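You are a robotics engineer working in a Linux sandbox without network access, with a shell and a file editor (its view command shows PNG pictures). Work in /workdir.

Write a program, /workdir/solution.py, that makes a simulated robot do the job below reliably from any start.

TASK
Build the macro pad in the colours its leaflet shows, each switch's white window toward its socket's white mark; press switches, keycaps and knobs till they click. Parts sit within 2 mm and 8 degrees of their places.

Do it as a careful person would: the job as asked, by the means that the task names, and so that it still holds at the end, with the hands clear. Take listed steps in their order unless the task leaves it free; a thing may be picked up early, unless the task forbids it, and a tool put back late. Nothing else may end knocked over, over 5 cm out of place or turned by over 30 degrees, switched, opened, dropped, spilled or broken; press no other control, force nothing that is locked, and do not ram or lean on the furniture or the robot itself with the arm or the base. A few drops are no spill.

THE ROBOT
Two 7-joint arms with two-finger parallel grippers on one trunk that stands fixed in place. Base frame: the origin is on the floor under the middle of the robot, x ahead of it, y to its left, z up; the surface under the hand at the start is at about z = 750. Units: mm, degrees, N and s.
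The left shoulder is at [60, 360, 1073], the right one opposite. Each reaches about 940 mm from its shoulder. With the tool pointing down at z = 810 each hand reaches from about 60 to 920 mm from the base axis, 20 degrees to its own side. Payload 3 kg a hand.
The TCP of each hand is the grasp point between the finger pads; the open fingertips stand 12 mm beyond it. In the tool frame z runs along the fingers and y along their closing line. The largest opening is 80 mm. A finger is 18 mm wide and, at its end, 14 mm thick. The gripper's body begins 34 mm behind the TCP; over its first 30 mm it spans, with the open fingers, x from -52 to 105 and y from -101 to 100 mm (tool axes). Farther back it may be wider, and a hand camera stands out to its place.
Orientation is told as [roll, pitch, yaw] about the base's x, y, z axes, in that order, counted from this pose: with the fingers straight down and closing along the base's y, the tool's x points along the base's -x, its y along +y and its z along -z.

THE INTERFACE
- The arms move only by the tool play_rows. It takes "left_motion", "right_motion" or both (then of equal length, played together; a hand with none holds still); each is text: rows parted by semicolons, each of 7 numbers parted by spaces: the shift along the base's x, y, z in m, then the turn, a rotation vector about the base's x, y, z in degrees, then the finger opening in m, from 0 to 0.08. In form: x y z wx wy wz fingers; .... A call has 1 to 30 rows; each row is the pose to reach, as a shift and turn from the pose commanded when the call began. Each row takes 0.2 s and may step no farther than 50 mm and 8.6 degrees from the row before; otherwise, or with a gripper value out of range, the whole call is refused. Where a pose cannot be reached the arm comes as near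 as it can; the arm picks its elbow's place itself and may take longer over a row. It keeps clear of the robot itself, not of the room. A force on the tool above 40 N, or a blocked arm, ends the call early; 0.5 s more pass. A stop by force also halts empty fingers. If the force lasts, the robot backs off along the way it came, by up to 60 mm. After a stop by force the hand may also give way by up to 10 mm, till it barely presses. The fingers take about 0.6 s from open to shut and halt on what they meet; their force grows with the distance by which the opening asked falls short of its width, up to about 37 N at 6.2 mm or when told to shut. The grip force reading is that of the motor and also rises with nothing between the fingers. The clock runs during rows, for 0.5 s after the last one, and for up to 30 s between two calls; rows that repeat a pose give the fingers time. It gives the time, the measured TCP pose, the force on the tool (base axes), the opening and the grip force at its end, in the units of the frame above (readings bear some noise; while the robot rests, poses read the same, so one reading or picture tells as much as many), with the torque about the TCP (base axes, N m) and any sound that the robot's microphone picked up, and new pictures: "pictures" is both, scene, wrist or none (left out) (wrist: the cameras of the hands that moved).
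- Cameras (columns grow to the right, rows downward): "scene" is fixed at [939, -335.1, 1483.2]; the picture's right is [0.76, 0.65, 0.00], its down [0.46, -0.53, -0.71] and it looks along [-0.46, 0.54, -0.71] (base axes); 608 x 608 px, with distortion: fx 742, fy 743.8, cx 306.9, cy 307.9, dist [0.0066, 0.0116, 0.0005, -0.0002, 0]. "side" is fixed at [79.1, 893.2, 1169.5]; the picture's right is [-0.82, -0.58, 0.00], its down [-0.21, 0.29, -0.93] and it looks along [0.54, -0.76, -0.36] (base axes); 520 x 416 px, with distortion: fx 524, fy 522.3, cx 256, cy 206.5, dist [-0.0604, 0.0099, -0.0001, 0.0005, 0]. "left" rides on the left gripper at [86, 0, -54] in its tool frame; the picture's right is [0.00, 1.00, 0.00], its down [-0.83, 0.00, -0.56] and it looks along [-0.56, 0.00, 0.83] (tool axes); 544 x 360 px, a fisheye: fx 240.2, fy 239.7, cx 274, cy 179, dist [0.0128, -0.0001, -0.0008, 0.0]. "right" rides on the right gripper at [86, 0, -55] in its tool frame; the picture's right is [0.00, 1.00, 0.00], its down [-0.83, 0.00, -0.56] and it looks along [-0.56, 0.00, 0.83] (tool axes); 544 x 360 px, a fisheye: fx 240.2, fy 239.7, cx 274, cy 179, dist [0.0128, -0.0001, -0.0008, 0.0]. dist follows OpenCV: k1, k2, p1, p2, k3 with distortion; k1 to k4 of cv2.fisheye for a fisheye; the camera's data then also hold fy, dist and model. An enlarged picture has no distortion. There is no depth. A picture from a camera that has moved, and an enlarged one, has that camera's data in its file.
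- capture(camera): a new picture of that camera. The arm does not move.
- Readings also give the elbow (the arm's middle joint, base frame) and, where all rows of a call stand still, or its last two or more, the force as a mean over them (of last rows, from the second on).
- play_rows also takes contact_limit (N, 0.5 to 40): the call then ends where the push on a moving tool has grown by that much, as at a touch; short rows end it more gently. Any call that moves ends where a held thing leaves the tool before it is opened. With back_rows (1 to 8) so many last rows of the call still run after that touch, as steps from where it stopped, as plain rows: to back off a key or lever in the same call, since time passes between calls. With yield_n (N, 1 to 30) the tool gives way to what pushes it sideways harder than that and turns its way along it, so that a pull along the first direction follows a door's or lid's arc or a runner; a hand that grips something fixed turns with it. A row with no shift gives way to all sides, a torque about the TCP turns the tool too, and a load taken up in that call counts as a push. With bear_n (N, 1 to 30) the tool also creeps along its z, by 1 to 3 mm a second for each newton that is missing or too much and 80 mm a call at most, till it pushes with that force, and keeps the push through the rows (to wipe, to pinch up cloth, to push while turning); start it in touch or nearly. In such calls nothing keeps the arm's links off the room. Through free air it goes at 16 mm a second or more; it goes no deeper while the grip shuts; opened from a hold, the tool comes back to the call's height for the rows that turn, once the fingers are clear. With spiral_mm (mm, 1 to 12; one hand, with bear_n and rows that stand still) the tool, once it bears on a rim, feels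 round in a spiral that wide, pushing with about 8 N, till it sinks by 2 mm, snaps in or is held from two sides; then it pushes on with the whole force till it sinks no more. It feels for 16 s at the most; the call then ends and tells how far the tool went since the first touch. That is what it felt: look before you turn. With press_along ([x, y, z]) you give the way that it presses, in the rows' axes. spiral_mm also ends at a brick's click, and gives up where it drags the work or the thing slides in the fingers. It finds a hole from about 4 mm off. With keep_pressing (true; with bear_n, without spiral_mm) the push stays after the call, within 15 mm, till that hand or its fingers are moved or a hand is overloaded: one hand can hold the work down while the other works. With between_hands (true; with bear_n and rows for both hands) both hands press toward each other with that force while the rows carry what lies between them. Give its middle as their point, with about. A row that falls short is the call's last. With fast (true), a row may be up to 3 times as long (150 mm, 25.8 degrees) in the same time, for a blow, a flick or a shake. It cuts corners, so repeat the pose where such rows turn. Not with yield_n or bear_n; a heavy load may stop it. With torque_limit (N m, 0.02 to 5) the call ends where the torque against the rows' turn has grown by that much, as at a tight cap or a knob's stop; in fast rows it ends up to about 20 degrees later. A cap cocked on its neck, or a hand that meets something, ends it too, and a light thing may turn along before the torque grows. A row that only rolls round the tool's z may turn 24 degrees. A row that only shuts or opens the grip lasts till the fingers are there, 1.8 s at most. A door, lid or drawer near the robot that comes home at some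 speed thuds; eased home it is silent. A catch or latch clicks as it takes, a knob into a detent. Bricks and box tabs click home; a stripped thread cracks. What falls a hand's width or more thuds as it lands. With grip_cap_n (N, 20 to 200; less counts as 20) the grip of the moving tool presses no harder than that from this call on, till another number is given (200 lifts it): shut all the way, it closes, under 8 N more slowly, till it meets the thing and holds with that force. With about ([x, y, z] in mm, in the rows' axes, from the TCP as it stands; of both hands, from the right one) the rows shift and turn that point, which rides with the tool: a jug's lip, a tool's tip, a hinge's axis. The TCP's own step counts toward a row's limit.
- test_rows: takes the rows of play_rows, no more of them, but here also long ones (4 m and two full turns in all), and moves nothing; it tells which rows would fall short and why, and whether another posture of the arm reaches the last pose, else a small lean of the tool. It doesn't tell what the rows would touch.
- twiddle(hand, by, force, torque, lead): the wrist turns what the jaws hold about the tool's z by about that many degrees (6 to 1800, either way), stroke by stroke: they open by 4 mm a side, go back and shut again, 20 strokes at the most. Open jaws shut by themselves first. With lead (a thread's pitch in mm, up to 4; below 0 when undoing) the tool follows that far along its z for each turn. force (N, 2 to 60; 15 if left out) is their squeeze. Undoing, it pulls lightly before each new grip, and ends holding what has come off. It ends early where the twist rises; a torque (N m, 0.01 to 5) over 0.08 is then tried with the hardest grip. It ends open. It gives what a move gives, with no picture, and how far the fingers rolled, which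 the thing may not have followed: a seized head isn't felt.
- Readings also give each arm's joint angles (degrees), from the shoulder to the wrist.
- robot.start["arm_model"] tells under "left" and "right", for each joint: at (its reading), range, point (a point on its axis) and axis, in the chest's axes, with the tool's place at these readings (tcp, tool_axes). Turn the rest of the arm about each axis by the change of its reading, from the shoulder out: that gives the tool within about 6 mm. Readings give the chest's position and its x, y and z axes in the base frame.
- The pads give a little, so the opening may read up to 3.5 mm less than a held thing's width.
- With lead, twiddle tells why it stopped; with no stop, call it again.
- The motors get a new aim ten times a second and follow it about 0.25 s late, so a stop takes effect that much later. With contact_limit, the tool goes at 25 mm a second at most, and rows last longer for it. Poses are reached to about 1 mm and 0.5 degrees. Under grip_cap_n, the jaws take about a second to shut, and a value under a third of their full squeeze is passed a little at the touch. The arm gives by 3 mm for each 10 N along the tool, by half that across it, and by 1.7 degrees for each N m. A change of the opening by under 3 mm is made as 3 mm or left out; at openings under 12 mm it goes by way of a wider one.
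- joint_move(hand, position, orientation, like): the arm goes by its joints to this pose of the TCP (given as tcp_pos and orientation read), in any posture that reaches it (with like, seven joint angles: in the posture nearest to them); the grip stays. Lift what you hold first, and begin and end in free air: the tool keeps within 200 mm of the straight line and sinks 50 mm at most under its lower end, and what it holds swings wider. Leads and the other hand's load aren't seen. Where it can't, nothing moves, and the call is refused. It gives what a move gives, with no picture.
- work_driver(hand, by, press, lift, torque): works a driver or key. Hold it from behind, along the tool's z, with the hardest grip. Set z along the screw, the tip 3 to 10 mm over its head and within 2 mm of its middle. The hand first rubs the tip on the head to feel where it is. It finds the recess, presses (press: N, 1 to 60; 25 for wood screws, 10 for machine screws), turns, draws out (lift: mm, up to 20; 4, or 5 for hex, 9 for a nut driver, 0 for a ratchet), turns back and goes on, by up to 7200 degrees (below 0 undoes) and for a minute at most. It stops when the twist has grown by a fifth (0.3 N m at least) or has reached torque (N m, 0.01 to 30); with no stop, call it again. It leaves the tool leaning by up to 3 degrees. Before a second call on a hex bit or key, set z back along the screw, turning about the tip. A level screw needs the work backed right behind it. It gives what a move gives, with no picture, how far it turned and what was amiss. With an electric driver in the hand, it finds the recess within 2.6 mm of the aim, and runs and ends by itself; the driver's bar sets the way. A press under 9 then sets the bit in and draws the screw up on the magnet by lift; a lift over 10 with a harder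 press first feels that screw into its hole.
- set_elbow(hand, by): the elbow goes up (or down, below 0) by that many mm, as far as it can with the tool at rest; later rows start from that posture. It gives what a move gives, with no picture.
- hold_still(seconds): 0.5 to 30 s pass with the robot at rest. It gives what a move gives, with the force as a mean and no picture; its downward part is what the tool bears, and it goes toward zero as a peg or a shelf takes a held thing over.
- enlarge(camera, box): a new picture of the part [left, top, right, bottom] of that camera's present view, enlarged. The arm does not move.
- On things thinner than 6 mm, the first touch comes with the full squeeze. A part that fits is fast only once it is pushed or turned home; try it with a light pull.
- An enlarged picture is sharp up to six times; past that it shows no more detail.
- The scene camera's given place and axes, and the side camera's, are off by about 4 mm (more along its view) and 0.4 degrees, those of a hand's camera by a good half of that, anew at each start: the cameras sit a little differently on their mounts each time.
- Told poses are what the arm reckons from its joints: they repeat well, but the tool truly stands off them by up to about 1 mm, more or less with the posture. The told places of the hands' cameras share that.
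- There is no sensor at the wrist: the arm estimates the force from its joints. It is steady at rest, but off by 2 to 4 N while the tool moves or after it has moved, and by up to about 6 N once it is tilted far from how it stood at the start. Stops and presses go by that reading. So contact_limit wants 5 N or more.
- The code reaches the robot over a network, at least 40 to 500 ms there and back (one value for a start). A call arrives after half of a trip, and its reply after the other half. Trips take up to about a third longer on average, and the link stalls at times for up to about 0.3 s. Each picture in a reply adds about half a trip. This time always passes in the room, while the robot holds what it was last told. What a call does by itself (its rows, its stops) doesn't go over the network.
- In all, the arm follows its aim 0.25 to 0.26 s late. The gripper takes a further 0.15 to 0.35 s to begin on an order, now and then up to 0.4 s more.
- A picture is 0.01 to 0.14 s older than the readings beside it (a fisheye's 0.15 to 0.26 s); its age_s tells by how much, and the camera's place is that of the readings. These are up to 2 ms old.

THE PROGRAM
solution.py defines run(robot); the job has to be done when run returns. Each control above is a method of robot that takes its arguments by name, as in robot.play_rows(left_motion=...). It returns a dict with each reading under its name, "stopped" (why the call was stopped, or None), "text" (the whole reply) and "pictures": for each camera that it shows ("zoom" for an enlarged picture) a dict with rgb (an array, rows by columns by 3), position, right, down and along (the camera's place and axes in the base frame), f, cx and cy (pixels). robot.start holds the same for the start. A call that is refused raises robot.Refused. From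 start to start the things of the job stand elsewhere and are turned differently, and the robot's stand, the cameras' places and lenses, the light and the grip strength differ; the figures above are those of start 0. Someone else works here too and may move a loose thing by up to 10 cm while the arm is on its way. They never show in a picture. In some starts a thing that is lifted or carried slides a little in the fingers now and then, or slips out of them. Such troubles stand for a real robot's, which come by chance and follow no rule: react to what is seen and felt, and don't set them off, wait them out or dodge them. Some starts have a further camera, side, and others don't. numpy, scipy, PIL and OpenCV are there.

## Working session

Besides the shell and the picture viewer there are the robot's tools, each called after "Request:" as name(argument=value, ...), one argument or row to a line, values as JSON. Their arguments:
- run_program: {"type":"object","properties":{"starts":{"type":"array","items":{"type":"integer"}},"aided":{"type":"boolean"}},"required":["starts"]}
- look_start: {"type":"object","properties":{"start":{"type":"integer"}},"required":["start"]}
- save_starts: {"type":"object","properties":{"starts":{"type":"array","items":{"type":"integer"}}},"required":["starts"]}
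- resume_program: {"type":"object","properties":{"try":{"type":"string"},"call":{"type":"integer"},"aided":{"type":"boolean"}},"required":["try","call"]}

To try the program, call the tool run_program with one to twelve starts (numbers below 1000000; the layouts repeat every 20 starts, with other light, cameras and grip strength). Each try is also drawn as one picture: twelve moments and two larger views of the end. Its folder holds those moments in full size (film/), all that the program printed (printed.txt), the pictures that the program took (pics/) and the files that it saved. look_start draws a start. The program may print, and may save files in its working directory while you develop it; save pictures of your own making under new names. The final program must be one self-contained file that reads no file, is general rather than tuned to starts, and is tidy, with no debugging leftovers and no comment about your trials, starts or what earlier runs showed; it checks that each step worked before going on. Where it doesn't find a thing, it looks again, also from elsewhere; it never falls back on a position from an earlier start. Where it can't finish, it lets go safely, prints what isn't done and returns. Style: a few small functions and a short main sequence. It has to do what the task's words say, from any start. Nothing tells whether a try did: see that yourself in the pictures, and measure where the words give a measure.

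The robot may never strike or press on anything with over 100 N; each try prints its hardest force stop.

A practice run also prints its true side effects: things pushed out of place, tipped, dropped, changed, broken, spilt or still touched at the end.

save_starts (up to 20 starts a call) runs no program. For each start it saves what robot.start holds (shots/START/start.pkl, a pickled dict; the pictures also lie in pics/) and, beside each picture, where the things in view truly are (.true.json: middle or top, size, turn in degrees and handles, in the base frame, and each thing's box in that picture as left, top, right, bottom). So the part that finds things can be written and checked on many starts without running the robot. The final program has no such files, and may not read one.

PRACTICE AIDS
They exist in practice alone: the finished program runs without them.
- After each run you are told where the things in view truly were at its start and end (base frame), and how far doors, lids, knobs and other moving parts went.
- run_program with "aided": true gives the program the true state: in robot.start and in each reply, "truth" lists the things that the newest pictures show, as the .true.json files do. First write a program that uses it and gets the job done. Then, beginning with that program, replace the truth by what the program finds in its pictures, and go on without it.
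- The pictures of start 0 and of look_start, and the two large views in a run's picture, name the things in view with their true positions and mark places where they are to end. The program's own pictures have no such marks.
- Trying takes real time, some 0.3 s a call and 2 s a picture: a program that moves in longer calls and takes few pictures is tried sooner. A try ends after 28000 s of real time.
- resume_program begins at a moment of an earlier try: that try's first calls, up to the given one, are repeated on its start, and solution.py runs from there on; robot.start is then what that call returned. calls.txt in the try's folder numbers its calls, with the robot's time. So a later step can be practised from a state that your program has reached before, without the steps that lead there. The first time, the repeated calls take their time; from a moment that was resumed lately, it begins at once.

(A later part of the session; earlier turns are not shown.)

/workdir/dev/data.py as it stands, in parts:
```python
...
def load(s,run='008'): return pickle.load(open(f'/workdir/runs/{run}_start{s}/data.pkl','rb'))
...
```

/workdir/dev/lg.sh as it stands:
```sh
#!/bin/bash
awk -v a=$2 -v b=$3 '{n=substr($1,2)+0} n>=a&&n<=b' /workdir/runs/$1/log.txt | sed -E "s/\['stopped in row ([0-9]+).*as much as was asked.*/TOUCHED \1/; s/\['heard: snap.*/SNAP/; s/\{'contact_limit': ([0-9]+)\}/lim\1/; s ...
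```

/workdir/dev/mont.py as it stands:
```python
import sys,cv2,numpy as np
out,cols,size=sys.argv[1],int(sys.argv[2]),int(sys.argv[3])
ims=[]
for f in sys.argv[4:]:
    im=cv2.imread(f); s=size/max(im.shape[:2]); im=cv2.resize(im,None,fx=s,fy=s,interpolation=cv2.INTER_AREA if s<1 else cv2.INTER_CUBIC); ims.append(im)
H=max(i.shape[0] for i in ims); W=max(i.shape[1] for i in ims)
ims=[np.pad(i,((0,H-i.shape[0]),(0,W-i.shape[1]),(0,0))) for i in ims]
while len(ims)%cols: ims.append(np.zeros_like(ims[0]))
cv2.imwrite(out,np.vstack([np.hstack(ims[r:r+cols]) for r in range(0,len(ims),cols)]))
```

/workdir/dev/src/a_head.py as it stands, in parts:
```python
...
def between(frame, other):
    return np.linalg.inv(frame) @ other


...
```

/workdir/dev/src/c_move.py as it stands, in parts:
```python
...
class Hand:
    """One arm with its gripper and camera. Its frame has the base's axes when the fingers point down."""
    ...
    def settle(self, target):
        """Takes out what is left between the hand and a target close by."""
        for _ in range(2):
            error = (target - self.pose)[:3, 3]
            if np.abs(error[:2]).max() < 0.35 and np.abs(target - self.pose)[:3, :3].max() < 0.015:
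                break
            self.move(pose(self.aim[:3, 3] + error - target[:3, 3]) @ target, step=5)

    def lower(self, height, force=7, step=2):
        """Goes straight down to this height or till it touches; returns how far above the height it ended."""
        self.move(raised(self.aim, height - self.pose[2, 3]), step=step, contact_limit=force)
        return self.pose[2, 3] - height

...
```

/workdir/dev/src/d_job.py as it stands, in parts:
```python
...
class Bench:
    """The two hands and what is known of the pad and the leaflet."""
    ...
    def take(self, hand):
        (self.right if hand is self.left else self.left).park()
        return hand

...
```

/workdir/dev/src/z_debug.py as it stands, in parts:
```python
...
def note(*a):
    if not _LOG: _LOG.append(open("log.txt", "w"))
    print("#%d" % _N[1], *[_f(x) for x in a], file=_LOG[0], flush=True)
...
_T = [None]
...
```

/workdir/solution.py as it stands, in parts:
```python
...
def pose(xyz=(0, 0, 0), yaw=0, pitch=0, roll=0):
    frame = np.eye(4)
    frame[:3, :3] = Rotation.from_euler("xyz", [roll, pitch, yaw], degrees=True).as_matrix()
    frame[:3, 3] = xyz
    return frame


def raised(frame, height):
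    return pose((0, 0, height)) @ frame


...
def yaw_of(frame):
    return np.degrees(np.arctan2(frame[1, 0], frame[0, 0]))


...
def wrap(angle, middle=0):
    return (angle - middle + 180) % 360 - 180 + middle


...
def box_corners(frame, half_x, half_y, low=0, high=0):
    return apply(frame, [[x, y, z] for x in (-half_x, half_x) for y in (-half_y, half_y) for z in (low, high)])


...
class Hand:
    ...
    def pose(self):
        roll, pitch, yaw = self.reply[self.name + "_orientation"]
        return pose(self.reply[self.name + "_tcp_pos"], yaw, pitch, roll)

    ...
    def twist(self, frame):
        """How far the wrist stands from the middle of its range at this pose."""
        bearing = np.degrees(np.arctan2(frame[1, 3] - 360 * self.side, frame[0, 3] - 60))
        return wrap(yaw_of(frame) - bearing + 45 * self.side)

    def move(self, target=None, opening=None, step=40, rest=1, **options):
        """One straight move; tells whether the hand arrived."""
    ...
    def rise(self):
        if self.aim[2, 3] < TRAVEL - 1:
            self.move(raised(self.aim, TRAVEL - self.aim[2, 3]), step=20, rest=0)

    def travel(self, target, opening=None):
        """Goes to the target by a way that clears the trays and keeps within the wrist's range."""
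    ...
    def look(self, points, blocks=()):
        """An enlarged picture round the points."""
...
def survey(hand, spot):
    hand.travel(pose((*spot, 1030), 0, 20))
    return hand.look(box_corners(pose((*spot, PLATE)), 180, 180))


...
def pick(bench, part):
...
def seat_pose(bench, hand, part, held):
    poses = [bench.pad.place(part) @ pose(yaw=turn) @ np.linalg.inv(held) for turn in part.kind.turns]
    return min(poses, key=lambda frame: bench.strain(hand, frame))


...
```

```bash
cd /workdir && grep -n "left the tool" runs/*/log.txt | cut -c1-260; grep -c "=====" runs/009_start0/log.txt; awk '/left the tool/{print NR}' runs/009_start0/log.txt; dev/lg.sh 009_start0 25 45 200; python dev/mont.py dev/m.png 4 300 runs/010_start1/o25[0-9]_rough.jpg runs/010_start1/o262_fine.jpg runs/010_start14/o27[0-1]_rough.jpg runs/010_start14/o274_fine.jpg runs/010_start11/o273_rough.jpg runs/010_start9/o383_fine.jpg runs/010_start14/o567_fine.jpg runs/010_start14/o522_fine.jpg
```

```text
runs/009_start0/log.txt:98:#87    . l t131 [589.80 302.70 840.20|r0.2 p0.2 y-83.7] err [12.45 89.26 -0.9 ] gap 0.00 F [3.3, -0.3, 0.2]  ['stopped in row 6 (left hand): the held thing left the tool; the commanded pose is now the measured one']
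5
98
#25. l [621.2 430.0 800.7|r-0.2 p0.0 y-90.2] err [-0.5   0.69  0.37] gap 19.1 F [1.9, -1.0, 2.6] lim7 
#26. l [621.2 430.0 800.7|r-0.2 p0.0 y-90.2] err [-0.5   0.69  0.37] gap 14.4 F [1.8, -1.0, 2.6]  
#26 held [0.15 0.27 -12.83|r0.2 p-0.0 y0.0] 14.4
#27. l [621.2 429.9 837.8|r-0.2 p0.0 y-90.2] err [-0.5   0.59 -0.2 ] gap 14.4 F [1.8, 0.0, 1.7]  
#28 in hand [0.28 0.23 0.25|r-0.0 p1.8 y0.0] 0.7 14.4
#29. l [569.2 267.0 841.1|r-0.1 p-0.1 y-81.8] err [-0.92  0.03  0.53] gap 14.4 F [3.2, -2.8, -0.3]  
#30 track [560.62 204.79 772.45|r0.0 p0.0 y-81.8] 0.82
#31. l [569.5 267.6 801.9|r-0.1 p-0.1 y-81.8] err [-0.4   0.71  0.12] gap 14.4 F [2.1, -0.8, -0.1] lim10 
#32 in hand [0.24 0.1 -0.53|r0.0 p1.5 y0.0] 0.71 14.4
#33. l [570.0 267.2 801.9|r0.0 p-1.2 y-81.8] err [-0.11  0.47  0.12] gap 14.4 F [0.8, -1.9, 0.5]  
#34. l [569.9 266.9 802.1|r0.0 p-1.2 y-81.8] err [ 0.07 -0.08  0.32] gap 14.4 F [0.8, -2.0, 0.4]  
#35. l [569.1 267.8 802.1|r0.0 p-1.2 y-81.8] err [-0.54  0.27  0.52] gap 14.4 F [3.0, -2.8, 0.1]  
#36. l [569.4 267.4 788.1|r0.0 p-1.2 y-81.8] err [-0.24 -0.13  5.82] gap 14.4 F [2.0, -0.5, 1.6] lim7 TOUCHED 9
#36 TOUCH switch 2.3 [0.06 -0.32 2.3|r0.0 p0.3 y0.0] clear 46.59
#37. l [569.9 267.5 788.1|r0.0 p-1.2 y-81.8] err [ 0.5  0.1 20.3] gap 14.4 F [0.8, -1.6, 0.7] lim15 TOUCHED 6
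#37 PRESS 15 False [0.03 0.19 2.3|r0.0 p0.3 y0.0]
#38. l [569.6 267.7 787.6|r0.0 p-1.2 y-81.8] err [-0.3  0.2 19.8] gap 14.4 F [0.5, -1.1, 3.2] lim22 TOUCHED 8
#38 PRESS 22 False [-0.22 -0.08 1.81|r0.0 p0.3 y0.0]
#39. l [569.5 267.5 784.8|r0.0 p-1.3 y-81.8] err [-0.1 -0.2 17. ] gap 14.4 F [0.6, -0.1, 3.1] lim29 SNAP
#39 PRESS 29 True [-0.11 -0.2 -1.0|r0.0 p0.2 y0.0]
#40. l [569.5 267.5 784.9|r0.0 p-1.3 y-81.8] err [0.  0.  0.1] gap 20.3 F [1.2, -1.2, 2.3]  
#41. l [568.8 267.6 808.1|r-0.1 p-1.3 y-81.8] err [-0.7  0.1 -0.7] gap 20.3 F [2.4, -0.8, -1.1]  
#42 SITS switch [0.1 0.05 0.83|r0.0 p0.0 y0.1] 0.92
#42 ===== red switch (-33, 18)
#43. l [569.1 267.5 837.2|r0.0 p-1.3 y-81.8] err [-0.4  0.  -0.8] gap 20.3 F [0.7, -1.4, -1.3]  
#44. l [601.4 429.6 1029.3|r-0.2 p19.9 y0.1] err [-0.6  0.6 -0.7] gap 20.3 F [3.7, 0.7, 0.4]  
#45 sightings red [(-0.14, 569, 379), (-0.06, 569, 480), (0.03, 622, 530)]
```

View /workdir/dev/m.png

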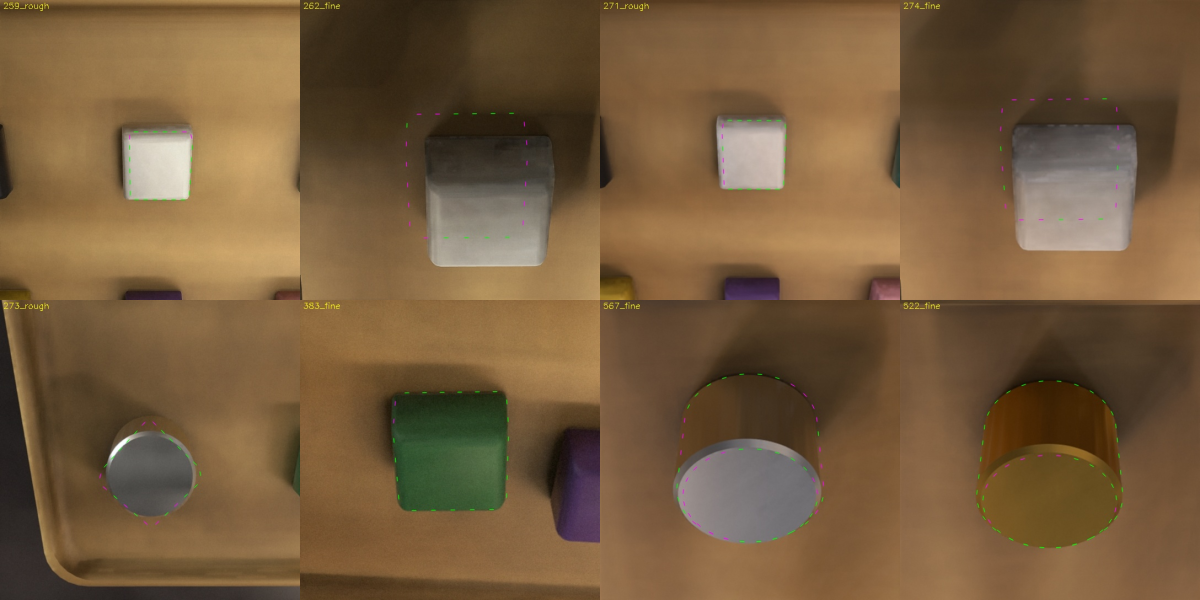

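```bash
cd /workdir/dev && cat > build.py <<'EOF'
import glob,sys,re
files=sorted(glob.glob('/workdir/dev/src/*.py'))
if 'final' in sys.argv:
    text=''.join(open(f).read() for f in files if not f.endswith('z_debug.py'))
    text=''.join(l for l in text.splitlines(True) if not l.rstrip().endswith('#D'))
else: text=''.join(open(f).read() for f in files+['/workdir/dev/'+a for a in sys.argv[1:]])
compile(text,'s','exec'); open('/workdir/solution.py','w').write(text); print(len(text.splitlines()),'lines')
EOF
cat > x_drop.py <<'EOF'

_R = np.random.default_rng(int(time.time() * 1000) % 100000)
def try_install(b, part):
    note("=====", part.colour, part.kind.name, part.spot)
    try: h, held, origin = pick(b, part)
    except Stuck as e: note("SKIP", e); return
    h.rise()
    target = raised(seat_pose(b, h, part, held), 44 - part.kind.seat)
    shift = target[:3, 3] - h.aim[:3, 3]; n = int(np.linalg.norm(shift) / 25) + 2; k = _R.integers(1, n + 1)
    turn = np.clip(wrap(yaw_of(target) - yaw_of(h.aim), h.twist(target) - h.twist(h.aim)), -7 * n, 7 * n)
    rows = [[*(min(i / n, 1) * shift / 1000), 0, 0, min(i / n, 1) * turn, 0 if i < k - 1 else 0.03] for i in range(1, min(k + 3, n + 3))]
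    h.reply = h.robot.play_rows(**{h.name + "_motion": "; ".join(" ".join("%.5f" % v for v in r) for r in rows)}); h.aim = h.pose; h.opening = 30
    at = h.pose[:3, 3]; h.move(opening=43); survey(h, at[:2]); T = _T[0] or []
    T = [t for t in T if part.colour in t["name"] and part.kind.name in t["name"] and not any(np.allclose(t["centre"], s["centre"], atol=2.5) for s in _T[1] if s["name"] == t["name"])]
    _T[1] = _T[1] + T
    for t in T[:1]:
        note("LIES", t); print(part.kind.name, "at", at.round(), "LIES", t["centre"], t.get("tilt"), t["yaw"]); c = np.array(t["centre"]); c[2] = max(c[2], 775)
        for yaw, off in ((0, (45, 0, 62)), (-70 * h.side, (0, 0, 55)), (50 * h.side, (0, 0, 55))):
            h.travel(pose(c, yaw) @ pose(off)); h.look(box_corners(pose(t["centre"]), 28, 28))
EOF
python build.py x_drop.py; python - <<'EOF'
import json,glob
T=json.load(open(glob.glob('/workdir/shots/0/pics/*left.true.json')[0]))
print(json.dumps(T)[:1200])
EOF
```

```text
792 lines
{"time_s": 0.0, "things": [{"name": "macro pad case", "centre": [561.0, 205.0, 767.0], "size": [160.0, 95.0, 34.0], "yaw": -82.0, "tilt": 0, "foot_top_z": [750.0, 784.0], "box": [164, 102, 289, 183]}, {"name": "red key switch", "centre": [621.0, 530.0, 788.0], "size": [16.0, 16.0, 18.0], "yaw": -90.0, "tilt": 0, "foot_top_z": [778.0, 797.0], "box": [427, 184, 439, 196]}, {"name": "white keycap", "centre": [569.0, 14.0, 779.0], "size": [18.0, 18.0, 10.0], "yaw": -90.0, "tilt": 0, "foot_top_z": [774.0, 784.0], "box": [104, 153, 118, 166]}, {"name": "red key switch", "centre": [569.0, 480.0, 788.0], "size": [16.0, 16.0, 18.0], "yaw": -90.0, "tilt": 0, "foot_top_z": [778.0, 797.0], "box": [412, 156, 425, 168]}, {"name": "yellow keycap", "centre": [621.0, -35.0, 779.0], "size": [18.0, 18.0, 10.0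], "yaw": -90.0, "tilt": 0, "foot_top_z": [774.0, 784.0], "box": [94, 180, 107, 192]}, {"name": "red key switch", "centre": [621.0, 430.0, 788.0], "size": [16.0, 16.0, 18.0], "yaw": -90.0, "tilt": 0, "foot_top_z": [778.0, 797.0], "box": [375, 185, 387, 197]}, {"name": "orange keycap", "centre": [569.0, -84.0, 779.0], "size": [18.0, 18.0, 10.0], "yaw": -90.0, "tilt": 0, "foot_top_z": [774.0, 784.0
```

Request:
run_program(
  starts=[1,3,7,10],
  aided=true,
)

```text
start 1: the program ran to its end; ended at 738 s after 465 calls; force stops 0; side effects: none; picture: runs/011_start1/film.png
truly, at the start (base frame, mm): macro pad case middle [513.0, 109.0, 767.0], turned 112.0 degrees; red key switch middle [571.0, 430.0, 788.0], turned -90.0 degrees; white keycap middle [519.0, -86.0, 779.0], turned -90.0 degrees; red key switch middle [519.0, 380.0, 788.0], turned -90.0 degrees; yellow keycap middle [571.0, -135.0, 779.0], turned -90.0 degrees; red key switch middle [571.0, 330.0, 788.0], turned -90.0 degrees; orange keycap middle [519.0, -184.0, 779.0], turned -90.0 degrees; red key switch middle [519.0, 280.0, 788.0], turned -90.0 degrees; pink keycap middle [571.0, -37.0, 779.0], turned -90.0 degrees; blue key switch middle [519.0, 430.0, 788.0], turned -90.0 degrees; green keycap middle [571.0, -184.0, 779.0], turned -90.0 degrees; blue key switch middle [571.0, 380.0, 788.0], turned -90.0 degrees; teal keycap middle [519.0, -37.0, 779.0], turned -90.0 degrees; blue key switch middle [519.0, 330.0, 788.0], turned -90.0 degrees; purple keycap middle [571.0, -86.0, 779.0], turned -90.0 degrees; blue key switch middle [571.0, 280.0, 788.0], turned -90.0 degrees
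truly, at the end (base frame, mm): macro pad case middle [513.0, 109.0, 767.0], turned 112.0 degrees; red key switch middle [535.0, 423.0, 789.0], turned -36.0 degrees; white keycap middle [538.0, 3.0, 755.0], turned -16.0 degrees; red key switch middle [484.0, 194.0, 758.0], turned -146.0 degrees; yellow keycap middle [587.0, -148.0, 779.0], turned -76.0 degrees; red key switch middle [567.0, 238.0, 758.0], turned 67.0 degrees; orange keycap middle [516.0, -110.0, 779.0], turned -85.0 degrees; red key switch middle [496.0, 163.0, 780.0], turned -138.0 degrees; pink keycap middle [531.0, 39.0, 778.0], turned -60.0 degrees; blue key switch middle [519.0, 431.0, 788.0], turned -93.0 degrees; green keycap middle [538.0, -207.0, 779.0], turned -173.0 degrees; blue key switch middle [537.0, 269.0, 789.0], turned 158.0 degrees; teal keycap middle [535.0, -27.0, 779.0], turned 56.0 degrees; blue key switch middle [512.0, 295.0, 789.0], turned -153.0 degrees; purple keycap middle [544.0, 86.0, 778.0], turned -65.0 degrees; blue key switch middle [562.0, 248.0, 789.0], turned -90.0 degrees
switch at [519. 179. 826.] LIES [484.0, 194.0, 758.0] 90 -146.0
switch at [536. 179. 826.] LIES [567.0, 238.0, 758.0] 146 67.0
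switch at [499.  98. 826.] LIES [496.0, 163.0, 780.0] 90 -138.0
switch at [542. 320. 826.] LIES [535.0, 423.0, 789.0] 75 -36.0
switch at [533. 217. 825.] LIES [512.0, 295.0, 789.0] 90 -153.0
switch at [561. 215. 826.] LIES [570.0, 271.0, 791.0] 0 -93.0
switch at [549. 223. 826.] LIES [537.0, 269.0, 789.0] 90 158.0
switch at [550. 213. 825.] LIES [562.0, 248.0, 789.0] 89 -90.0
keycap at [519.  47. 831.] LIES [538.0, 3.0, 755.0] 0 -16.0
keycap at [552. -73. 825.] LIES [568.0, -126.0, 779.0] 0 -86.0
keycap at [508. -32. 827.] LIES [515.0, -110.0, 779.0] 0 -85.0
keycap at [508.  86. 829.] LIES [531.0, 39.0, 778.0] 0 -60.0
keycap at [559. -29. 828.] LIES [538.0, -207.0, 779.0] 0 -173.0
keycap at [535.  44. 829.] LIES [535.0, -27.0, 779.0] 180 56.0
keycap at [532. 109. 829.] LIES [544.0, 86.0, 778.0] 98 -65.0
The macro pad is built.

start 3: the program ran to its end; ended at 811 s after 526 calls; force stops 0; side effects: none; picture: runs/011_start3/film.png
truly, at the start (base frame, mm): macro pad case middle [580.0, 100.0, 767.0], turned 79.0 degrees; red key switch middle [621.0, 430.0, 788.0], turned -90.0 degrees; white keycap middle [575.0, -104.0, 779.0], turned -89.0 degrees; red key switch middle [569.0, 380.0, 788.0], turned -90.0 degrees; yellow keycap middle [627.0, -153.0, 779.0], turned -89.0 degrees; red key switch middle [621.0, 330.0, 788.0], turned -90.0 degrees; orange keycap middle [576.0, -202.0, 779.0], turned -89.0 degrees; red key switch middle [569.0, 280.0, 788.0], turned -90.0 degrees; pink keycap middle [626.0, -55.0, 779.0], turned -89.0 degrees; blue key switch middle [569.0, 430.0, 788.0], turned -90.0 degrees; green keycap middle [628.0, -202.0, 779.0], turned -89.0 degrees; blue key switch middle [621.0, 380.0, 788.0], turned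 -90.0 degrees; teal keycap middle [574.0, -55.0, 779.0], turned -89.0 degrees; blue key switch middle [569.0, 330.0, 788.0], turned -90.0 degrees; purple keycap middle [627.0, -104.0, 779.0], turned -89.0 degrees; blue key switch middle [621.0, 280.0, 788.0], turned -90.0 degrees
truly, at the end (base frame, mm): macro pad case middle [580.0, 100.0, 767.0], turned 79.0 degrees; red key switch middle [607.0, 278.0, 789.0], turned -128.0 degrees; white keycap middle [554.0, -102.0, 779.0], turned 50.0 degrees; red key switch middle [518.0, 209.0, 758.0], turned 16.0 degrees; yellow keycap middle [596.0, -54.0, 779.0], turned -78.0 degrees; red key switch middle [571.0, 134.0, 782.0], turned -154.0 degrees; orange keycap middle [563.0, 79.0, 778.0], turned -101.0 degrees; red key switch middle [570.0, 279.0, 788.0], turned -90.0 degrees; pink keycap middle [624.0, -60.0, 779.0], turned 116.0 degrees; blue key switch middle [601.0, 118.0, 776.0], turned -102.0 degrees; green keycap middle [603.0, -87.0, 779.0], turned -39.0 degrees; blue key switch middle [628.0, 205.0, 758.0], turned -119.0 degrees; teal keycap middle [584.0, 0.0, 755.0], turned -107.0 degrees; blue key switch middle [650.0, 293.0, 788.0], turned -130.0 degrees; purple keycap middle [602.0, 36.0, 778.0], turned -43.0 degrees; blue key switch middle [623.0, 279.0, 788.0], turned -91.0 degrees
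switch at [583. 227. 826.] LIES [595.0, 287.0, 791.0] 0 -135.0
switch at [560. 182. 826.] LIES [518.0, 209.0, 758.0] 90 16.0
switch at [561.  99. 827.] LIES [571.0, 134.0, 782.0] 0 -154.0
switch at [602. 199. 825.] LIES [628.0, 205.0, 758.0] 90 -119.0
switch at [591.  66. 826.] LIES [601.0, 118.0, 776.0] 86 -102.0
switch at [582. 222. 826.] LIES [650.0, 293.0, 788.0] 119 -130.0
keycap at [560. -11. 828.] LIES [560.0, -106.0, 779.0] 180 40.0
keycap at [582. -10. 828.] LIES [599.0, -63.0, 779.0] 0 -93.0
keycap at [560.  98. 828.] LIES [563.0, 79.0, 778.0] 0 -101.0
keycap at [606.   5. 827.] LIES [624.0, -60.0, 779.0] 180 116.0
keycap at [598. -28. 828.] LIES [603.0, -87.0, 779.0] 0 -39.0
keycap at [588.  46. 828.] LIES [584.0, 0.0, 755.0] 0 -107.0
keycap at [596.  92. 829.] LIES [604.0, 38.0, 778.0] 0 -45.0
The macro pad is built.

start 7: the program ran to its end; ended at 1027 s after 560 calls; force stops 1, the hardest at 40 N; side effects: none; picture: runs/011_start7/film.png
truly, at the start (base frame, mm): macro pad case middle [507.0, 134.0, 767.0], turned -37.0 degrees; red key switch middle [571.0, 430.0, 788.0], turned -90.0 degrees; white keycap middle [519.0, -86.0, 779.0], turned -90.0 degrees; red key switch middle [519.0, 380.0, 788.0], turned -90.0 degrees; yellow keycap middle [571.0, -135.0, 779.0], turned -90.0 degrees; red key switch middle [571.0, 330.0, 788.0], turned -90.0 degrees; orange keycap middle [519.0, -184.0, 779.0], turned -90.0 degrees; red key switch middle [519.0, 280.0, 788.0], turned -90.0 degrees; pink keycap middle [571.0, -37.0, 779.0], turned -90.0 degrees; blue key switch middle [519.0, 430.0, 788.0], turned -90.0 degrees; green keycap middle [571.0, -184.0, 779.0], turned -90.0 degrees; blue key switch middle [571.0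, 380.0, 788.0], turned -90.0 degrees; teal keycap middle [519.0, -37.0, 779.0], turned -90.0 degrees; blue key switch middle [519.0, 330.0, 788.0], turned -90.0 degrees; purple keycap middle [571.0, -86.0, 779.0], turned -90.0 degrees; blue key switch middle [571.0, 280.0, 788.0], turned -90.0 degrees
truly, at the end (base frame, mm): 
switch at [494. 282. 826.] LIES [489.0, 389.0, 787.0] 123 0.0
switch at [519. 222. 826.] LIES [544.0, 274.0, 791.0] 0 -72.0
switch at [535. 259. 825.] LIES [548.0, 322.0, 791.0] 0 -69.0
switch at [503. 366. 824.] LIES [513.0, 405.0, 791.0] 0 -85.0
switch at [470. 140. 827.] LIES [476.0, 151.0, 782.0] 0 -39.0
switch at [514. 336. 824.] LIES [540.0, 400.0, 790.0] 146 -9.0
keycap at [490.  72. 828.] LIES [511.0, 15.0, 755.0] 0 -58.0
keycap at [542. -27. 826.] LIES [546.0, -116.0, 779.0] 0 -150.0
keycap at [515.  85. 828.] LIES [502.0, 6.0, 762.0] 38 -85.0
keycap at [538. 118. 829.] LIES [570.0, -37.0, 816.0] 1 -91.0
The macro pad is built.

start 10: the program ran to its end; ended at 632 s after 408 calls; force stops 0; side effects: none; picture: runs/011_start10/film.png
truly, at the start (base frame, mm): macro pad case middle [462.0, 126.0, 767.0], turned -61.0 degrees; red key switch middle [572.0, 436.0, 788.0], turned -90.0 degrees; white keycap middle [519.0, -86.0, 779.0], turned -90.0 degrees; red key switch middle [520.0, 386.0, 788.0], turned -90.0 degrees; yellow keycap middle [571.0, -135.0, 779.0], turned -90.0 degrees; red key switch middle [571.0, 336.0, 788.0], turned -90.0 degrees; orange keycap middle [519.0, -184.0, 779.0], turned -90.0 degrees; red key switch middle [519.0, 286.0, 788.0], turned -90.0 degrees; pink keycap middle [571.0, -37.0, 779.0], turned -90.0 degrees; blue key switch middle [520.0, 436.0,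 788.0], turned -90.0 degrees; green keycap middle [571.0, -184.0, 779.0], turned -90.0 degrees; blue key switch middle [572.0, 386.0, 788.0], turned -90.0 degrees; teal keycap middle [519.0, -37.0, 779.0], turned -90.0 degrees; blue key switch middle [519.0, 336.0, 788.0], turned -90.0 degrees; purple keycap middle [571.0, -86.0, 779.0], turned -90.0 degrees; blue key switch middle [571.0, 286.0, 788.0], turned -90.0 degrees
truly, at the end (base frame, mm): macro pad case middle [462.0, 126.0, 767.0], turned -61.0 degrees; red key switch middle [553.0, 365.0, 791.0], turned -83.0 degrees; white keycap middle [462.0, 131.0, 778.0], turned -66.0 degrees; red key switch middle [459.0, 242.0, 758.0], turned -72.0 degrees; yellow keycap middle [530.0, -18.0, 779.0], turned -90.0 degrees; red key switch middle [534.0, 255.0, 788.0], turned 162.0 degrees; orange keycap middle [514.0, -164.0, 779.0], turned -97.0 degrees; red key switch middle [576.0, 210.0, 758.0], turned -64.0 degrees; pink keycap middle [568.0, 18.0, 755.0], turned 158.0 degrees; blue key switch middle [519.0, 359.0, 789.0], turned 7.0 degrees; green keycap middle [452.0, 89.0, 778.0], turned -84.0 degrees; blue key switch middle [511.0, 266.0, 789.0], turned -70.0 degrees; teal keycap middle [444.0, 117.0, 778.0], turned 113.0 degrees; blue key switch middle [286.0, 230.0, 758.0], turned -109.0 degrees; purple keycap middle [525.0, -74.0, 779.0], turned -81.0 degrees; blue key switch middle [430.0, 146.0, 775.0], turned 120.0 degrees
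switch at [456. 208. 827.] LIES [459.0, 242.0, 758.0] 90 -72.0
switch at [496. 215. 827.] LIES [534.0, 255.0, 789.0] 95 163.0
switch at [491. 196. 826.] LIES [576.0, 210.0, 758.0] 90 -64.0
switch at [544. 330. 826.] LIES [553.0, 365.0, 791.0] 0 -83.0
switch at [466. 294. 826.] LIES [519.0, 359.0, 789.0] 90 9.0
switch at [485. 239. 826.] LIES [508.0, 279.0, 791.0] 0 -77.0
switch at [479. 220. 826.] LIES [511.0, 266.0, 789.0] 90 -68.0
switch at [458.  99. 828.] LIES [430.0, 147.0, 775.0] 0 119.0
keycap at [449. 188. 830.] LIES [462.0, 131.0, 778.0] 0 -66.0
keycap at [517.  15. 827.] LIES [530.0, -22.0, 784.0] 43 -84.0
keycap at [507. -98. 826.] LIES [514.0, -164.0, 779.0] 0 -97.0
keycap at [488. 118. 831.] LIES [568.0, 18.0, 755.0] 180 158.0
keycap at [426. 148. 830.] LIES [452.0, 89.0, 778.0] 0 -84.0
keycap at [431. 146. 832.] LIES [444.0, 117.0, 778.0] 180 113.0
keycap at [502. -16. 827.] LIES [525.0, -74.0, 779.0] 0 -81.0
The macro pad is built.
```

```bash
cd /workdir/dev && python build.py && cp -r src src_v2_backup && ls ../runs | tail -5 && python mont.py m.png 2 640 ../runs/011_start1/final.jpg ../runs/011_start3/final.jpg ../runs/011_start7/final.jpg ../runs/011_start10/final.jpg; grep -h "SKIP" ../runs/011_*/log.txt | cut -c1-80
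```

```text
773 lines
010_start9
011_start1
011_start10
011_start3
011_start7
#429 SKIP no black keycap could be picked up
#145 SKIP no red switch could be picked up
#272 SKIP no blue switch could be picked up
#170 SKIP no red switch could be picked up
#290 SKIP no blue switch could be picked up
```

```bash
cd /workdir/dev && cat > t_mont_drop.py <<'EOF'
import pickle,glob,re,cv2,numpy as np,sys,ast
items=[]
for d in sorted(glob.glob('/workdir/runs/011_start*')):
    for l in open(d+'/log.txt'):
        if ' LIES ' in l:
            n=int(l.split()[0][1:]); t=ast.literal_eval(l.split('LIES ',1)[1])
            vs=sorted((int(re.findall(r'v(\d+)',f)[-1]),f) for f in glob.glob(d+'/v*.pkl'))
            items.append(dict(truth=t,survey=[f for k,f in vs if k==n][0],views=[f for k,f in vs if k>n][:3]))
pickle.dump(items,open('drops.pkl','wb')); print(len(items))
def tile(f,t,size=200):
    v=pickle.load(open(f,'rb')); im=cv2.imdecode(v['rgb'],1); im=cv2.resize(im,(size,size))
    cv2.putText(im,'%s z%d'%(t['tilt'],t['centre'][2]),(3,14),0,.45,(0,255,255)); return im
sel=[i for i in items if i['truth']['tilt']>5][:24]
rows=[np.hstack([tile(f,i['truth']) for i in sel[k:k+4] for f in i['views'][:2]]) for k in range(0,len(sel)-3,4)]
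cv2.imwrite('m2.png',np.vstack(rows))
EOF
python t_mont_drop.py
```

```text
53
```

View /workdir/dev/m2.png

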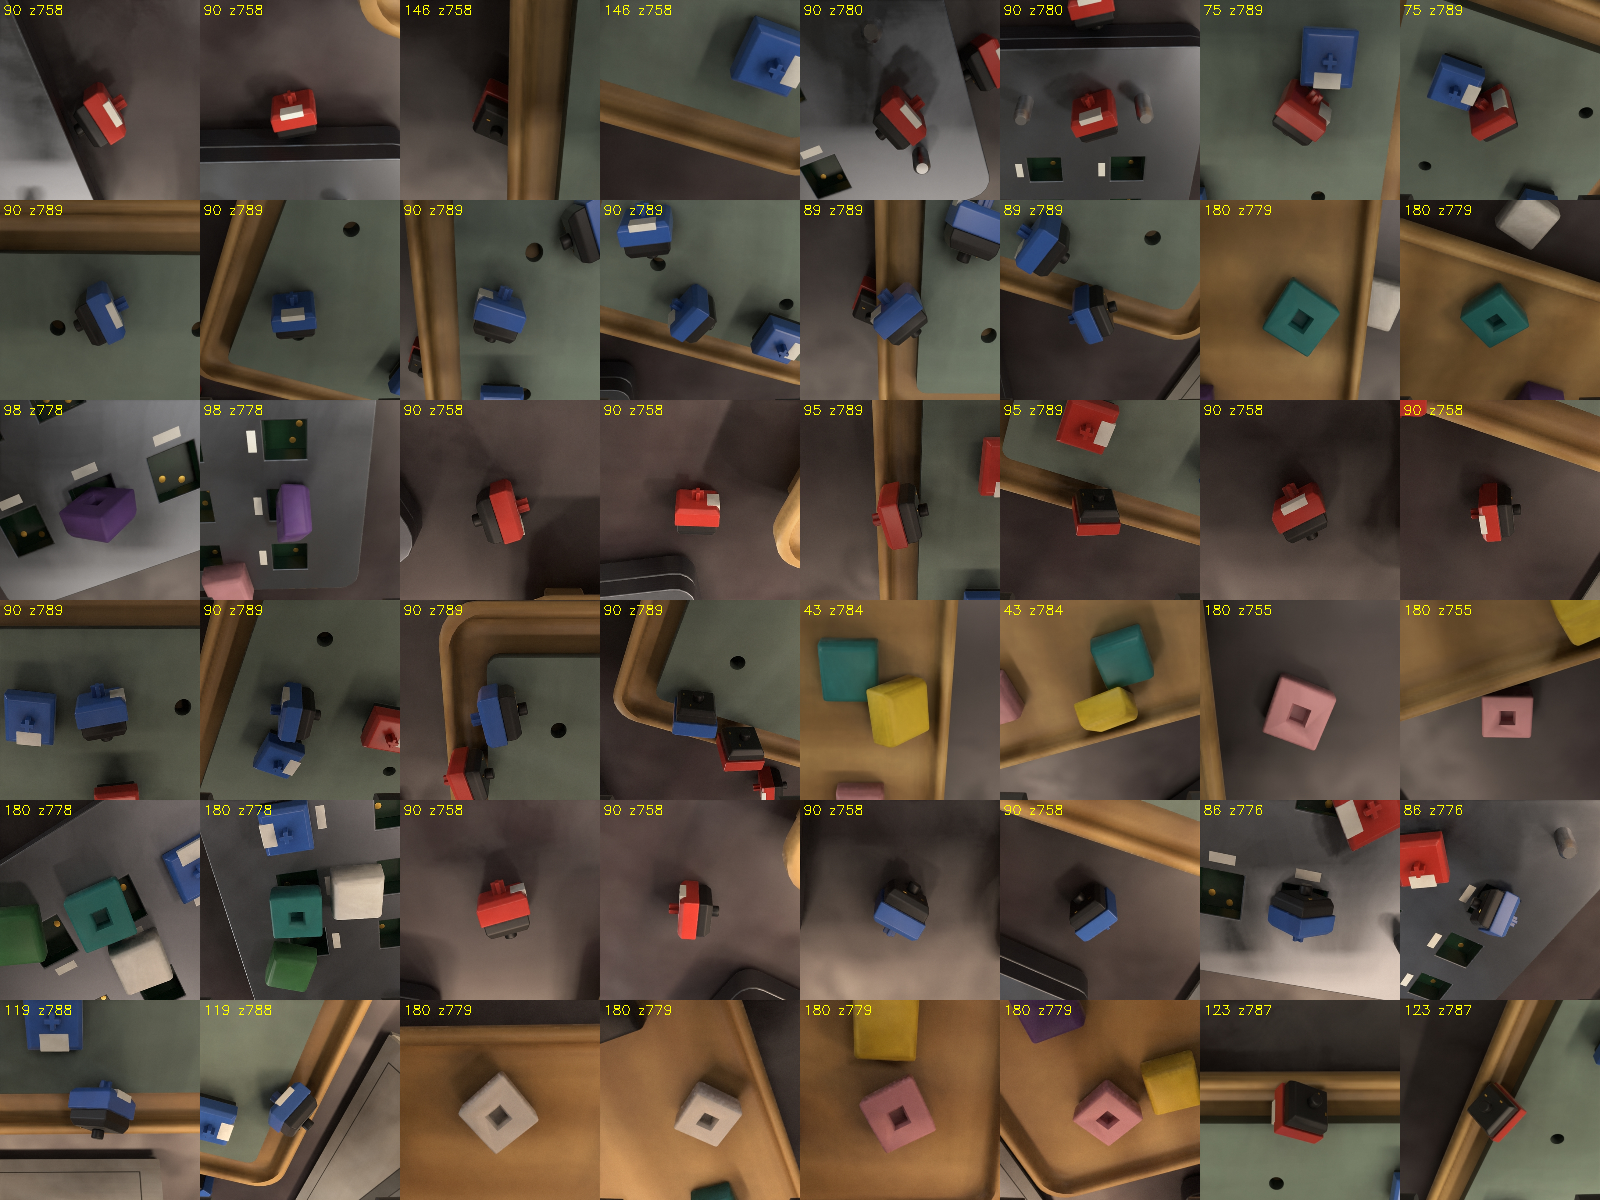

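```bash
cd /workdir/dev && cat > x_spiral.py <<'EOF'

def run(robot):
    h = Hand(robot, "left") if "left" in robot.start["pictures"] else None
    print(robot.start.keys())
    def row(o): return "; ".join(["0 0 0 0 0 0 %f" % o] * 2)
    r = robot.start; print(r["left_tcp_pos"], r["t"])
    r = robot.play_rows(left_motion=row(0), bear_n=8, spiral_mm=2.5); print(r["text"])
    r = robot.hold_still(seconds=1); print(r["text"][:400])
    r = robot.enlarge(camera="left", box=[200, 100, 350, 260])
EOF
python build.py x_spiral.py
```

```text
782 lines
```

Request:
resume_program(
  try="010_start6",
  call=44,
)

```text
start 6: the program ran to its end; ended at 81 s after 3 calls; force stops 1, the hardest at 40 N; side effects: mp switch is still touched; picture: runs/012_start6/film.png
truly, at the start (base frame, mm): macro pad case middle [531.0, 139.0, 767.0], turned 163.0 degrees; red key switch middle [621.0, 430.0, 788.0], turned -90.0 degrees; white keycap middle [569.0, -86.0, 779.0], turned -90.0 degrees; red key switch middle [569.0, 380.0, 788.0], turned -90.0 degrees; yellow keycap middle [621.0, -135.0, 779.0], turned -90.0 degrees; red key switch middle [621.0, 330.0, 788.0], turned -90.0 degrees; orange keycap middle [569.0, -184.0, 779.0], turned -90.0 degrees; red key switch middle [569.0, 280.0, 788.0], turned -90.0 degrees; pink keycap middle [621.0, -37.0, 779.0], turned -90.0 degrees; blue key switch middle [569.0, 430.0, 788.0], turned -90.0 degrees; green keycap middle [621.0, -184.0, 779.0], turned -90.0 degrees; blue key switch middle [621.0, 380.0, 788.0], turned -90.0 degrees; teal keycap middle [569.0, -37.0, 779.0], turned -90.0 degrees; blue key switch middle [569.0, 330.0, 788.0], turned -90.0 degrees; purple keycap middle [621.0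, -86.0, 779.0], turned -90.0 degrees; blue key switch middle [621.0, 280.0, 788.0], turned -90.0 degrees
truly, at the end (base frame, mm): macro pad case middle [527.0, 143.0, 767.0], turned 165.0 degrees; red key switch middle [582.0, 110.0, 779.0], turned 163.0 degrees; white keycap middle [569.0, -86.0, 779.0], turned -90.0 degrees; red key switch middle [569.0, 380.0, 788.0], turned -90.0 degrees; yellow keycap middle [621.0, -135.0, 779.0], turned -90.0 degrees; red key switch middle [621.0, 330.0, 788.0], turned -90.0 degrees; orange keycap middle [569.0, -184.0, 779.0], turned -90.0 degrees; red key switch middle [569.0, 280.0, 788.0], turned -90.0 degrees; pink keycap middle [621.0, -37.0, 779.0], turned -90.0 degrees; blue key switch middle [569.0, 430.0, 788.0], turned -90.0 degrees; green keycap middle [621.0, -184.0, 779.0], turned -90.0 degrees; blue key switch middle [621.0, 380.0, 788.0], turned -90.0 degrees; teal keycap middle [569.0, -37.0, 779.0], turned -90.0 degrees; blue key switch middle [569.0, 330.0, 788.0], turned -90.0 degrees; purple keycap middle [621.0, -86.0, 779.0], turned -90.0 degrees; blue key switch middle [621.0, 280.0, 788.0], turned -90.0 degrees
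dict_keys(['stopped', 'text', 't', 'left_tcp_pos', 'left_orientation', 'left_force', 'left_moment', 'left_finger_gap', 'left_grip_force', 'left_joint angles', 'left_elbow', 'right_tcp_pos', 'right_orientation', 'right_force', 'right_moment', 'right_finger_gap', 'right_grip_force', 'right_joint angles', 'right_elbow', "left joints allow a turn about the tool's z of", 'chest position', 'chest axes', 'stopped in row 10 (left hand)', 'pictures', 'arm_model'])
[584.7, 102.2, 786.8] 68.8
t: 79.7
left_tcp_pos: [582.8, 109.3, 785.3]
left_orientation: [0.0, -0.3, 163.4]
left_force: [-0.2, -0.2, 1.6]
left_mean force: [-1.43, -1.41, 8.26]
left_moment: [-0.16, 0.1, -0.2]
left_finger_gap: 14.6
left_grip_force: 34.8
left_joint angles: [-14.9, 42.5, 39.5, 116.4, -44.9, 37.6, -141.7]
left_elbow: [325.2, 376.0, 1263.0]
right_tcp_pos: [419.9, -449.5, 1020.1]
right_orientation: [-0.2, -0.1, 0.0]
right_force: [-0.6, -1.9, 1.4]
right_mean force: [0.11, -2.87, 1.22]
right_moment: [0.12, -0.03, 0.11]
right_finger_gap: 80.1
right_grip_force: 0.1
right_joint angles: [-36.8, -29.9, 22.8, 154.3, 13.7, 54.3, -24.8]
right_elbow: [6.0, -278.8, 1384.9]
left joints allow a turn about the tool's z of: [80.0, -330.0]
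the left tool went since the first touch: [-2.0, 7.0, -1.7]
chest position: [0.1, 0.2, 1073.0]
chest axes: [[1.0, 0.0, 0.0], [0.0, 1.0, -0.0001], [0.0, 0.0001, 1.0]]
stops so far: 1, the hardest at 40 N
stopped in row 2 (left hand): the force on the tool passed its limit at 40 N (the readings are from after the stop); the commanded pose is now the measured one
t: 81.2
left_tcp_pos: [582.9, 109.3, 785.3]
left_orientation: [0.0, -0.3, 163.4]
left_force: [-0.4, 0.2, 2.1]
left_mean force: [-0.31, 0.25, 2.02]
left_moment: [-0.16, 0.1, -0.2]
left_finger_gap: 14.6
left_grip_force: 34.8
left_joint angles: [-14.9, 42.5, 39.5, 116.4, -44.9, 37.5, -141.7]
left_elbow: [325.2, 376.0, 1263.0]
right_tcp_pos: [419.8, -449.6, 1020.1]
right_orientation: [-0.2, -0.1, 0.0]
```

```bash
cd /workdir/dev && cat > x_servo.py <<'EOF'

def run(robot):
    b = Bench(robot); h = b.take(b.left); R = np.random.default_rng(1); E = {}
    def steer(target, gain=1, **k):
        e = (target - h.pose)[:3, 3] * [gain, gain, 1]
        h.move(pose(h.aim[:3, 3] + e - target[:3, 3]) @ target, step=2, contact_limit=7, **k)
    for i in range(24):
        seat = pose((R.uniform(480, 620), R.uniform(30, 250), 830), R.uniform(-170, 90))
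        if abs(h.twist(seat)) > 150: continue
        for s in range(6):
            h.travel(raised(seat, 60) @ pose((20, 30, 0))); h.travel(raised(seat, 44))
            h.move(raised(seat, 16.5), step=5, rest=2, contact_limit=10)
            if s == 0: h.settle(raised(seat, 16.5))
            if s == 1:
                for z in (12, 7): steer(raised(seat, z))
            if s == 2:
                h.settle(raised(seat, 16.5)); h.lower(830 + 6.5); h.settle(raised(seat, 6.5))
            if s == 3:
                for z in (13, 10, 7): steer(raised(seat, z), 0.7)
            if s == 4:
                steer(raised(seat, 7)); h.settle(raised(seat, 7))
            if s == 5:
                for z in (12, 8.5, 6.5): steer(raised(seat, z), 1, rest=2)
            before = (h.pose - seat)[:2, 3]
            h.lower(830 + 4)
            E.setdefault(s, []).append([np.linalg.norm(before), np.linalg.norm((h.pose - seat)[:2, 3]), np.abs(between(seat, h.pose)[:2, 3]).max()])
    for s in E: print(s, len(E[s]), np.percentile(E[s], [50, 90, 100], axis=0).T.round(2).tolist())
EOF
python build.py x_servo.py
```

```text
800 lines
```

Request:
resume_program(
  try="010_start14",
  call=1,
)

```text
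start 14: the program crashed; ended at 2 s after 0 calls; force stops 0; side effects: none; picture: runs/013_start14/film.png
truly, at the start (base frame, mm): macro pad case middle [551.0, 32.0, 767.0], turned -103.0 degrees; red key switch middle [571.0, 330.0, 788.0], turned -90.0 degrees; white keycap middle [519.0, -186.0, 779.0], turned -90.0 degrees; red key switch middle [519.0, 280.0, 788.0], turned -90.0 degrees; yellow keycap middle [571.0, -235.0, 779.0], turned -90.0 degrees; red key switch middle [571.0, 230.0, 788.0], turned -90.0 degrees; orange keycap middle [519.0, -284.0, 779.0], turned -90.0 degrees; red key switch middle [519.0, 180.0, 788.0], turned -90.0 degrees; pink keycap middle [571.0, -137.0, 779.0], turned -90.0 degrees; blue key switch middle [519.0, 330.0, 788.0], turned -90.0 degrees; green keycap middle [571.0, -284.0, 779.0], turned -90.0 degrees; blue key switch middle [571.0, 280.0, 788.0], turned -90.0 degrees; teal keycap middle [519.0, -137.0, 779.0], turned -90.0 degrees; blue key switch middle [519.0, 230.0, 788.0], turned -90.0 degrees; purple keycap middle [571.0, -186.0, 779.0], turned -90.0 degrees; blue key switch middle [571.0, 180.0, 788.0], turned -90.0 degrees
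truly, at the end (base frame, mm): macro pad case middle [551.0, 32.0, 767.0], turned -103.0 degrees; red key switch middle [571.0, 330.0, 788.0], turned -90.0 degrees; white keycap middle [519.0, -186.0, 779.0], turned -90.0 degrees; red key switch middle [519.0, 280.0, 788.0], turned -90.0 degrees; yellow keycap middle [571.0, -235.0, 779.0], turned -90.0 degrees; red key switch middle [571.0, 230.0, 788.0], turned -90.0 degrees; orange keycap middle [519.0, -284.0, 779.0], turned -90.0 degrees; red key switch middle [519.0, 180.0, 788.0], turned -90.0 degrees; pink keycap middle [571.0, -137.0, 779.0], turned -90.0 degrees; blue key switch middle [519.0, 330.0, 788.0], turned -90.0 degrees; green keycap middle [571.0, -284.0, 779.0], turned -90.0 degrees; blue key switch middle [571.0, 280.0, 788.0], turned -90.0 degrees; teal keycap middle [519.0, -137.0, 779.0], turned -90.0 degrees; blue key switch middle [519.0, 230.0, 788.0], turned -90.0 degrees; purple keycap middle [571.0, -186.0, 779.0], turned -90.0 degrees; blue key switch middle [571.0, 180.0, 788.0], turned -90.0 degrees
Traceback (most recent call last):
  File "solution.py", line 776, in run
    b = Bench(robot); h = b.take(b.left); R = np.random.default_rng(1); E = {}
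  File "solution.py", line 472, in __init__
    self.left, self.right = Hand(robot, "left"), Hand(robot, "right")
                            ~~~~^^^^^^^^^^^^^^^
  File "solution.py", line 377, in __init__
    self.reply, self.lens = robot.start, robot.start["pictures"][name]
                                         ~~~~~~~~~~~~~~~~~~~~~~~^^^^^^
KeyError: 'left'
```

```bash
cd /workdir/dev && python - <<'EOF'
p='src/z_debug.py'; s=open(p).read()
s=s.replace("""def run(robot):
    class Proxy:
        start, Refused = robot.start, robot.Refused""","""def run(robot):
    first = dict(robot.start)
    if "left" not in first["pictures"] or "right" not in first["pictures"]:
        first["pictures"] = {n: robot.capture(camera=n)["pictures"][n] for n in ("left", "right")}
    class Proxy:
        start, Refused = first, robot.Refused""")
open(p,'w').write(s)
EOF
sed -i 's/^def run(robot)/def _run(robot)/' x_servo.py && python build.py x_servo.py
```

```text
803 lines
```

Request:
resume_program(
  try="010_start14",
  call=1,
)

```text
start 14: the program ran to its end; ended at 1234 s after 853 calls; force stops 0; side effects: none; picture: runs/014_start14/film.png
truly, at the start (base frame, mm): macro pad case middle [551.0, 32.0, 767.0], turned -103.0 degrees; red key switch middle [571.0, 330.0, 788.0], turned -90.0 degrees; white keycap middle [519.0, -186.0, 779.0], turned -90.0 degrees; red key switch middle [519.0, 280.0, 788.0], turned -90.0 degrees; yellow keycap middle [571.0, -235.0, 779.0], turned -90.0 degrees; red key switch middle [571.0, 230.0, 788.0], turned -90.0 degrees; orange keycap middle [519.0, -284.0, 779.0], turned -90.0 degrees; red key switch middle [519.0, 180.0, 788.0], turned -90.0 degrees; pink keycap middle [571.0, -137.0, 779.0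], turned -90.0 degrees; blue key switch middle [519.0, 330.0, 788.0], turned -90.0 degrees; green keycap middle [571.0, -284.0, 779.0], turned -90.0 degrees; blue key switch middle [571.0, 280.0, 788.0], turned -90.0 degrees; teal keycap middle [519.0, -137.0, 779.0], turned -90.0 degrees; blue key switch middle [519.0, 230.0, 788.0], turned -90.0 degrees; purple keycap middle [571.0, -186.0, 779.0], turned -90.0 degrees; blue key switch middle [571.0, 180.0, 788.0], turned -90.0 degrees
truly, at the end (base frame, mm): macro pad case middle [551.0, 32.0, 767.0], turned -103.0 degrees; red key switch middle [571.0, 330.0, 788.0], turned -90.0 degrees; white keycap middle [519.0, -186.0, 779.0], turned -90.0 degrees; red key switch middle [519.0, 280.0, 788.0], turned -90.0 degrees; yellow keycap middle [571.0, -235.0, 779.0], turned -90.0 degrees; red key switch middle [571.0, 230.0, 788.0], turned -90.0 degrees; orange keycap middle [519.0, -284.0, 779.0], turned -90.0 degrees; red key switch middle [519.0, 180.0, 788.0], turned -90.0 degrees; pink keycap middle [571.0, -137.0, 779.0], turned -90.0 degrees; blue key switch middle [519.0, 330.0, 788.0], turned -90.0 degrees; green keycap middle [571.0, -284.0, 779.0], turned -90.0 degrees; blue key switch middle [571.0, 280.0, 788.0], turned -90.0 degrees; teal keycap middle [519.0, -137.0, 779.0], turned -90.0 degrees; blue key switch middle [519.0, 230.0, 788.0], turned -90.0 degrees; purple keycap middle [571.0, -186.0, 779.0], turned -90.0 degrees; blue key switch middle [571.0, 180.0, 788.0], turned -90.0 degrees
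0 22 [[0.32, 0.81, 1.01], [0.42, 0.78, 0.91], [0.37, 0.68, 0.83]]
1 22 [[0.41, 0.72, 0.92], [0.4, 0.58, 0.95], [0.38, 0.56, 0.85]]
2 22 [[0.38, 0.94, 1.08], [0.39, 0.79, 0.96], [0.36, 0.64, 0.94]]
3 22 [[0.42, 0.72, 0.9], [0.45, 0.73, 0.78], [0.39, 0.62, 0.69]]
4 22 [[0.34, 0.83, 0.97], [0.42, 0.66, 1.11], [0.38, 0.64, 1.11]]
5 22 [[0.33, 0.76, 0.93], [0.47, 0.89, 1.09], [0.42, 0.8, 0.95]]
```

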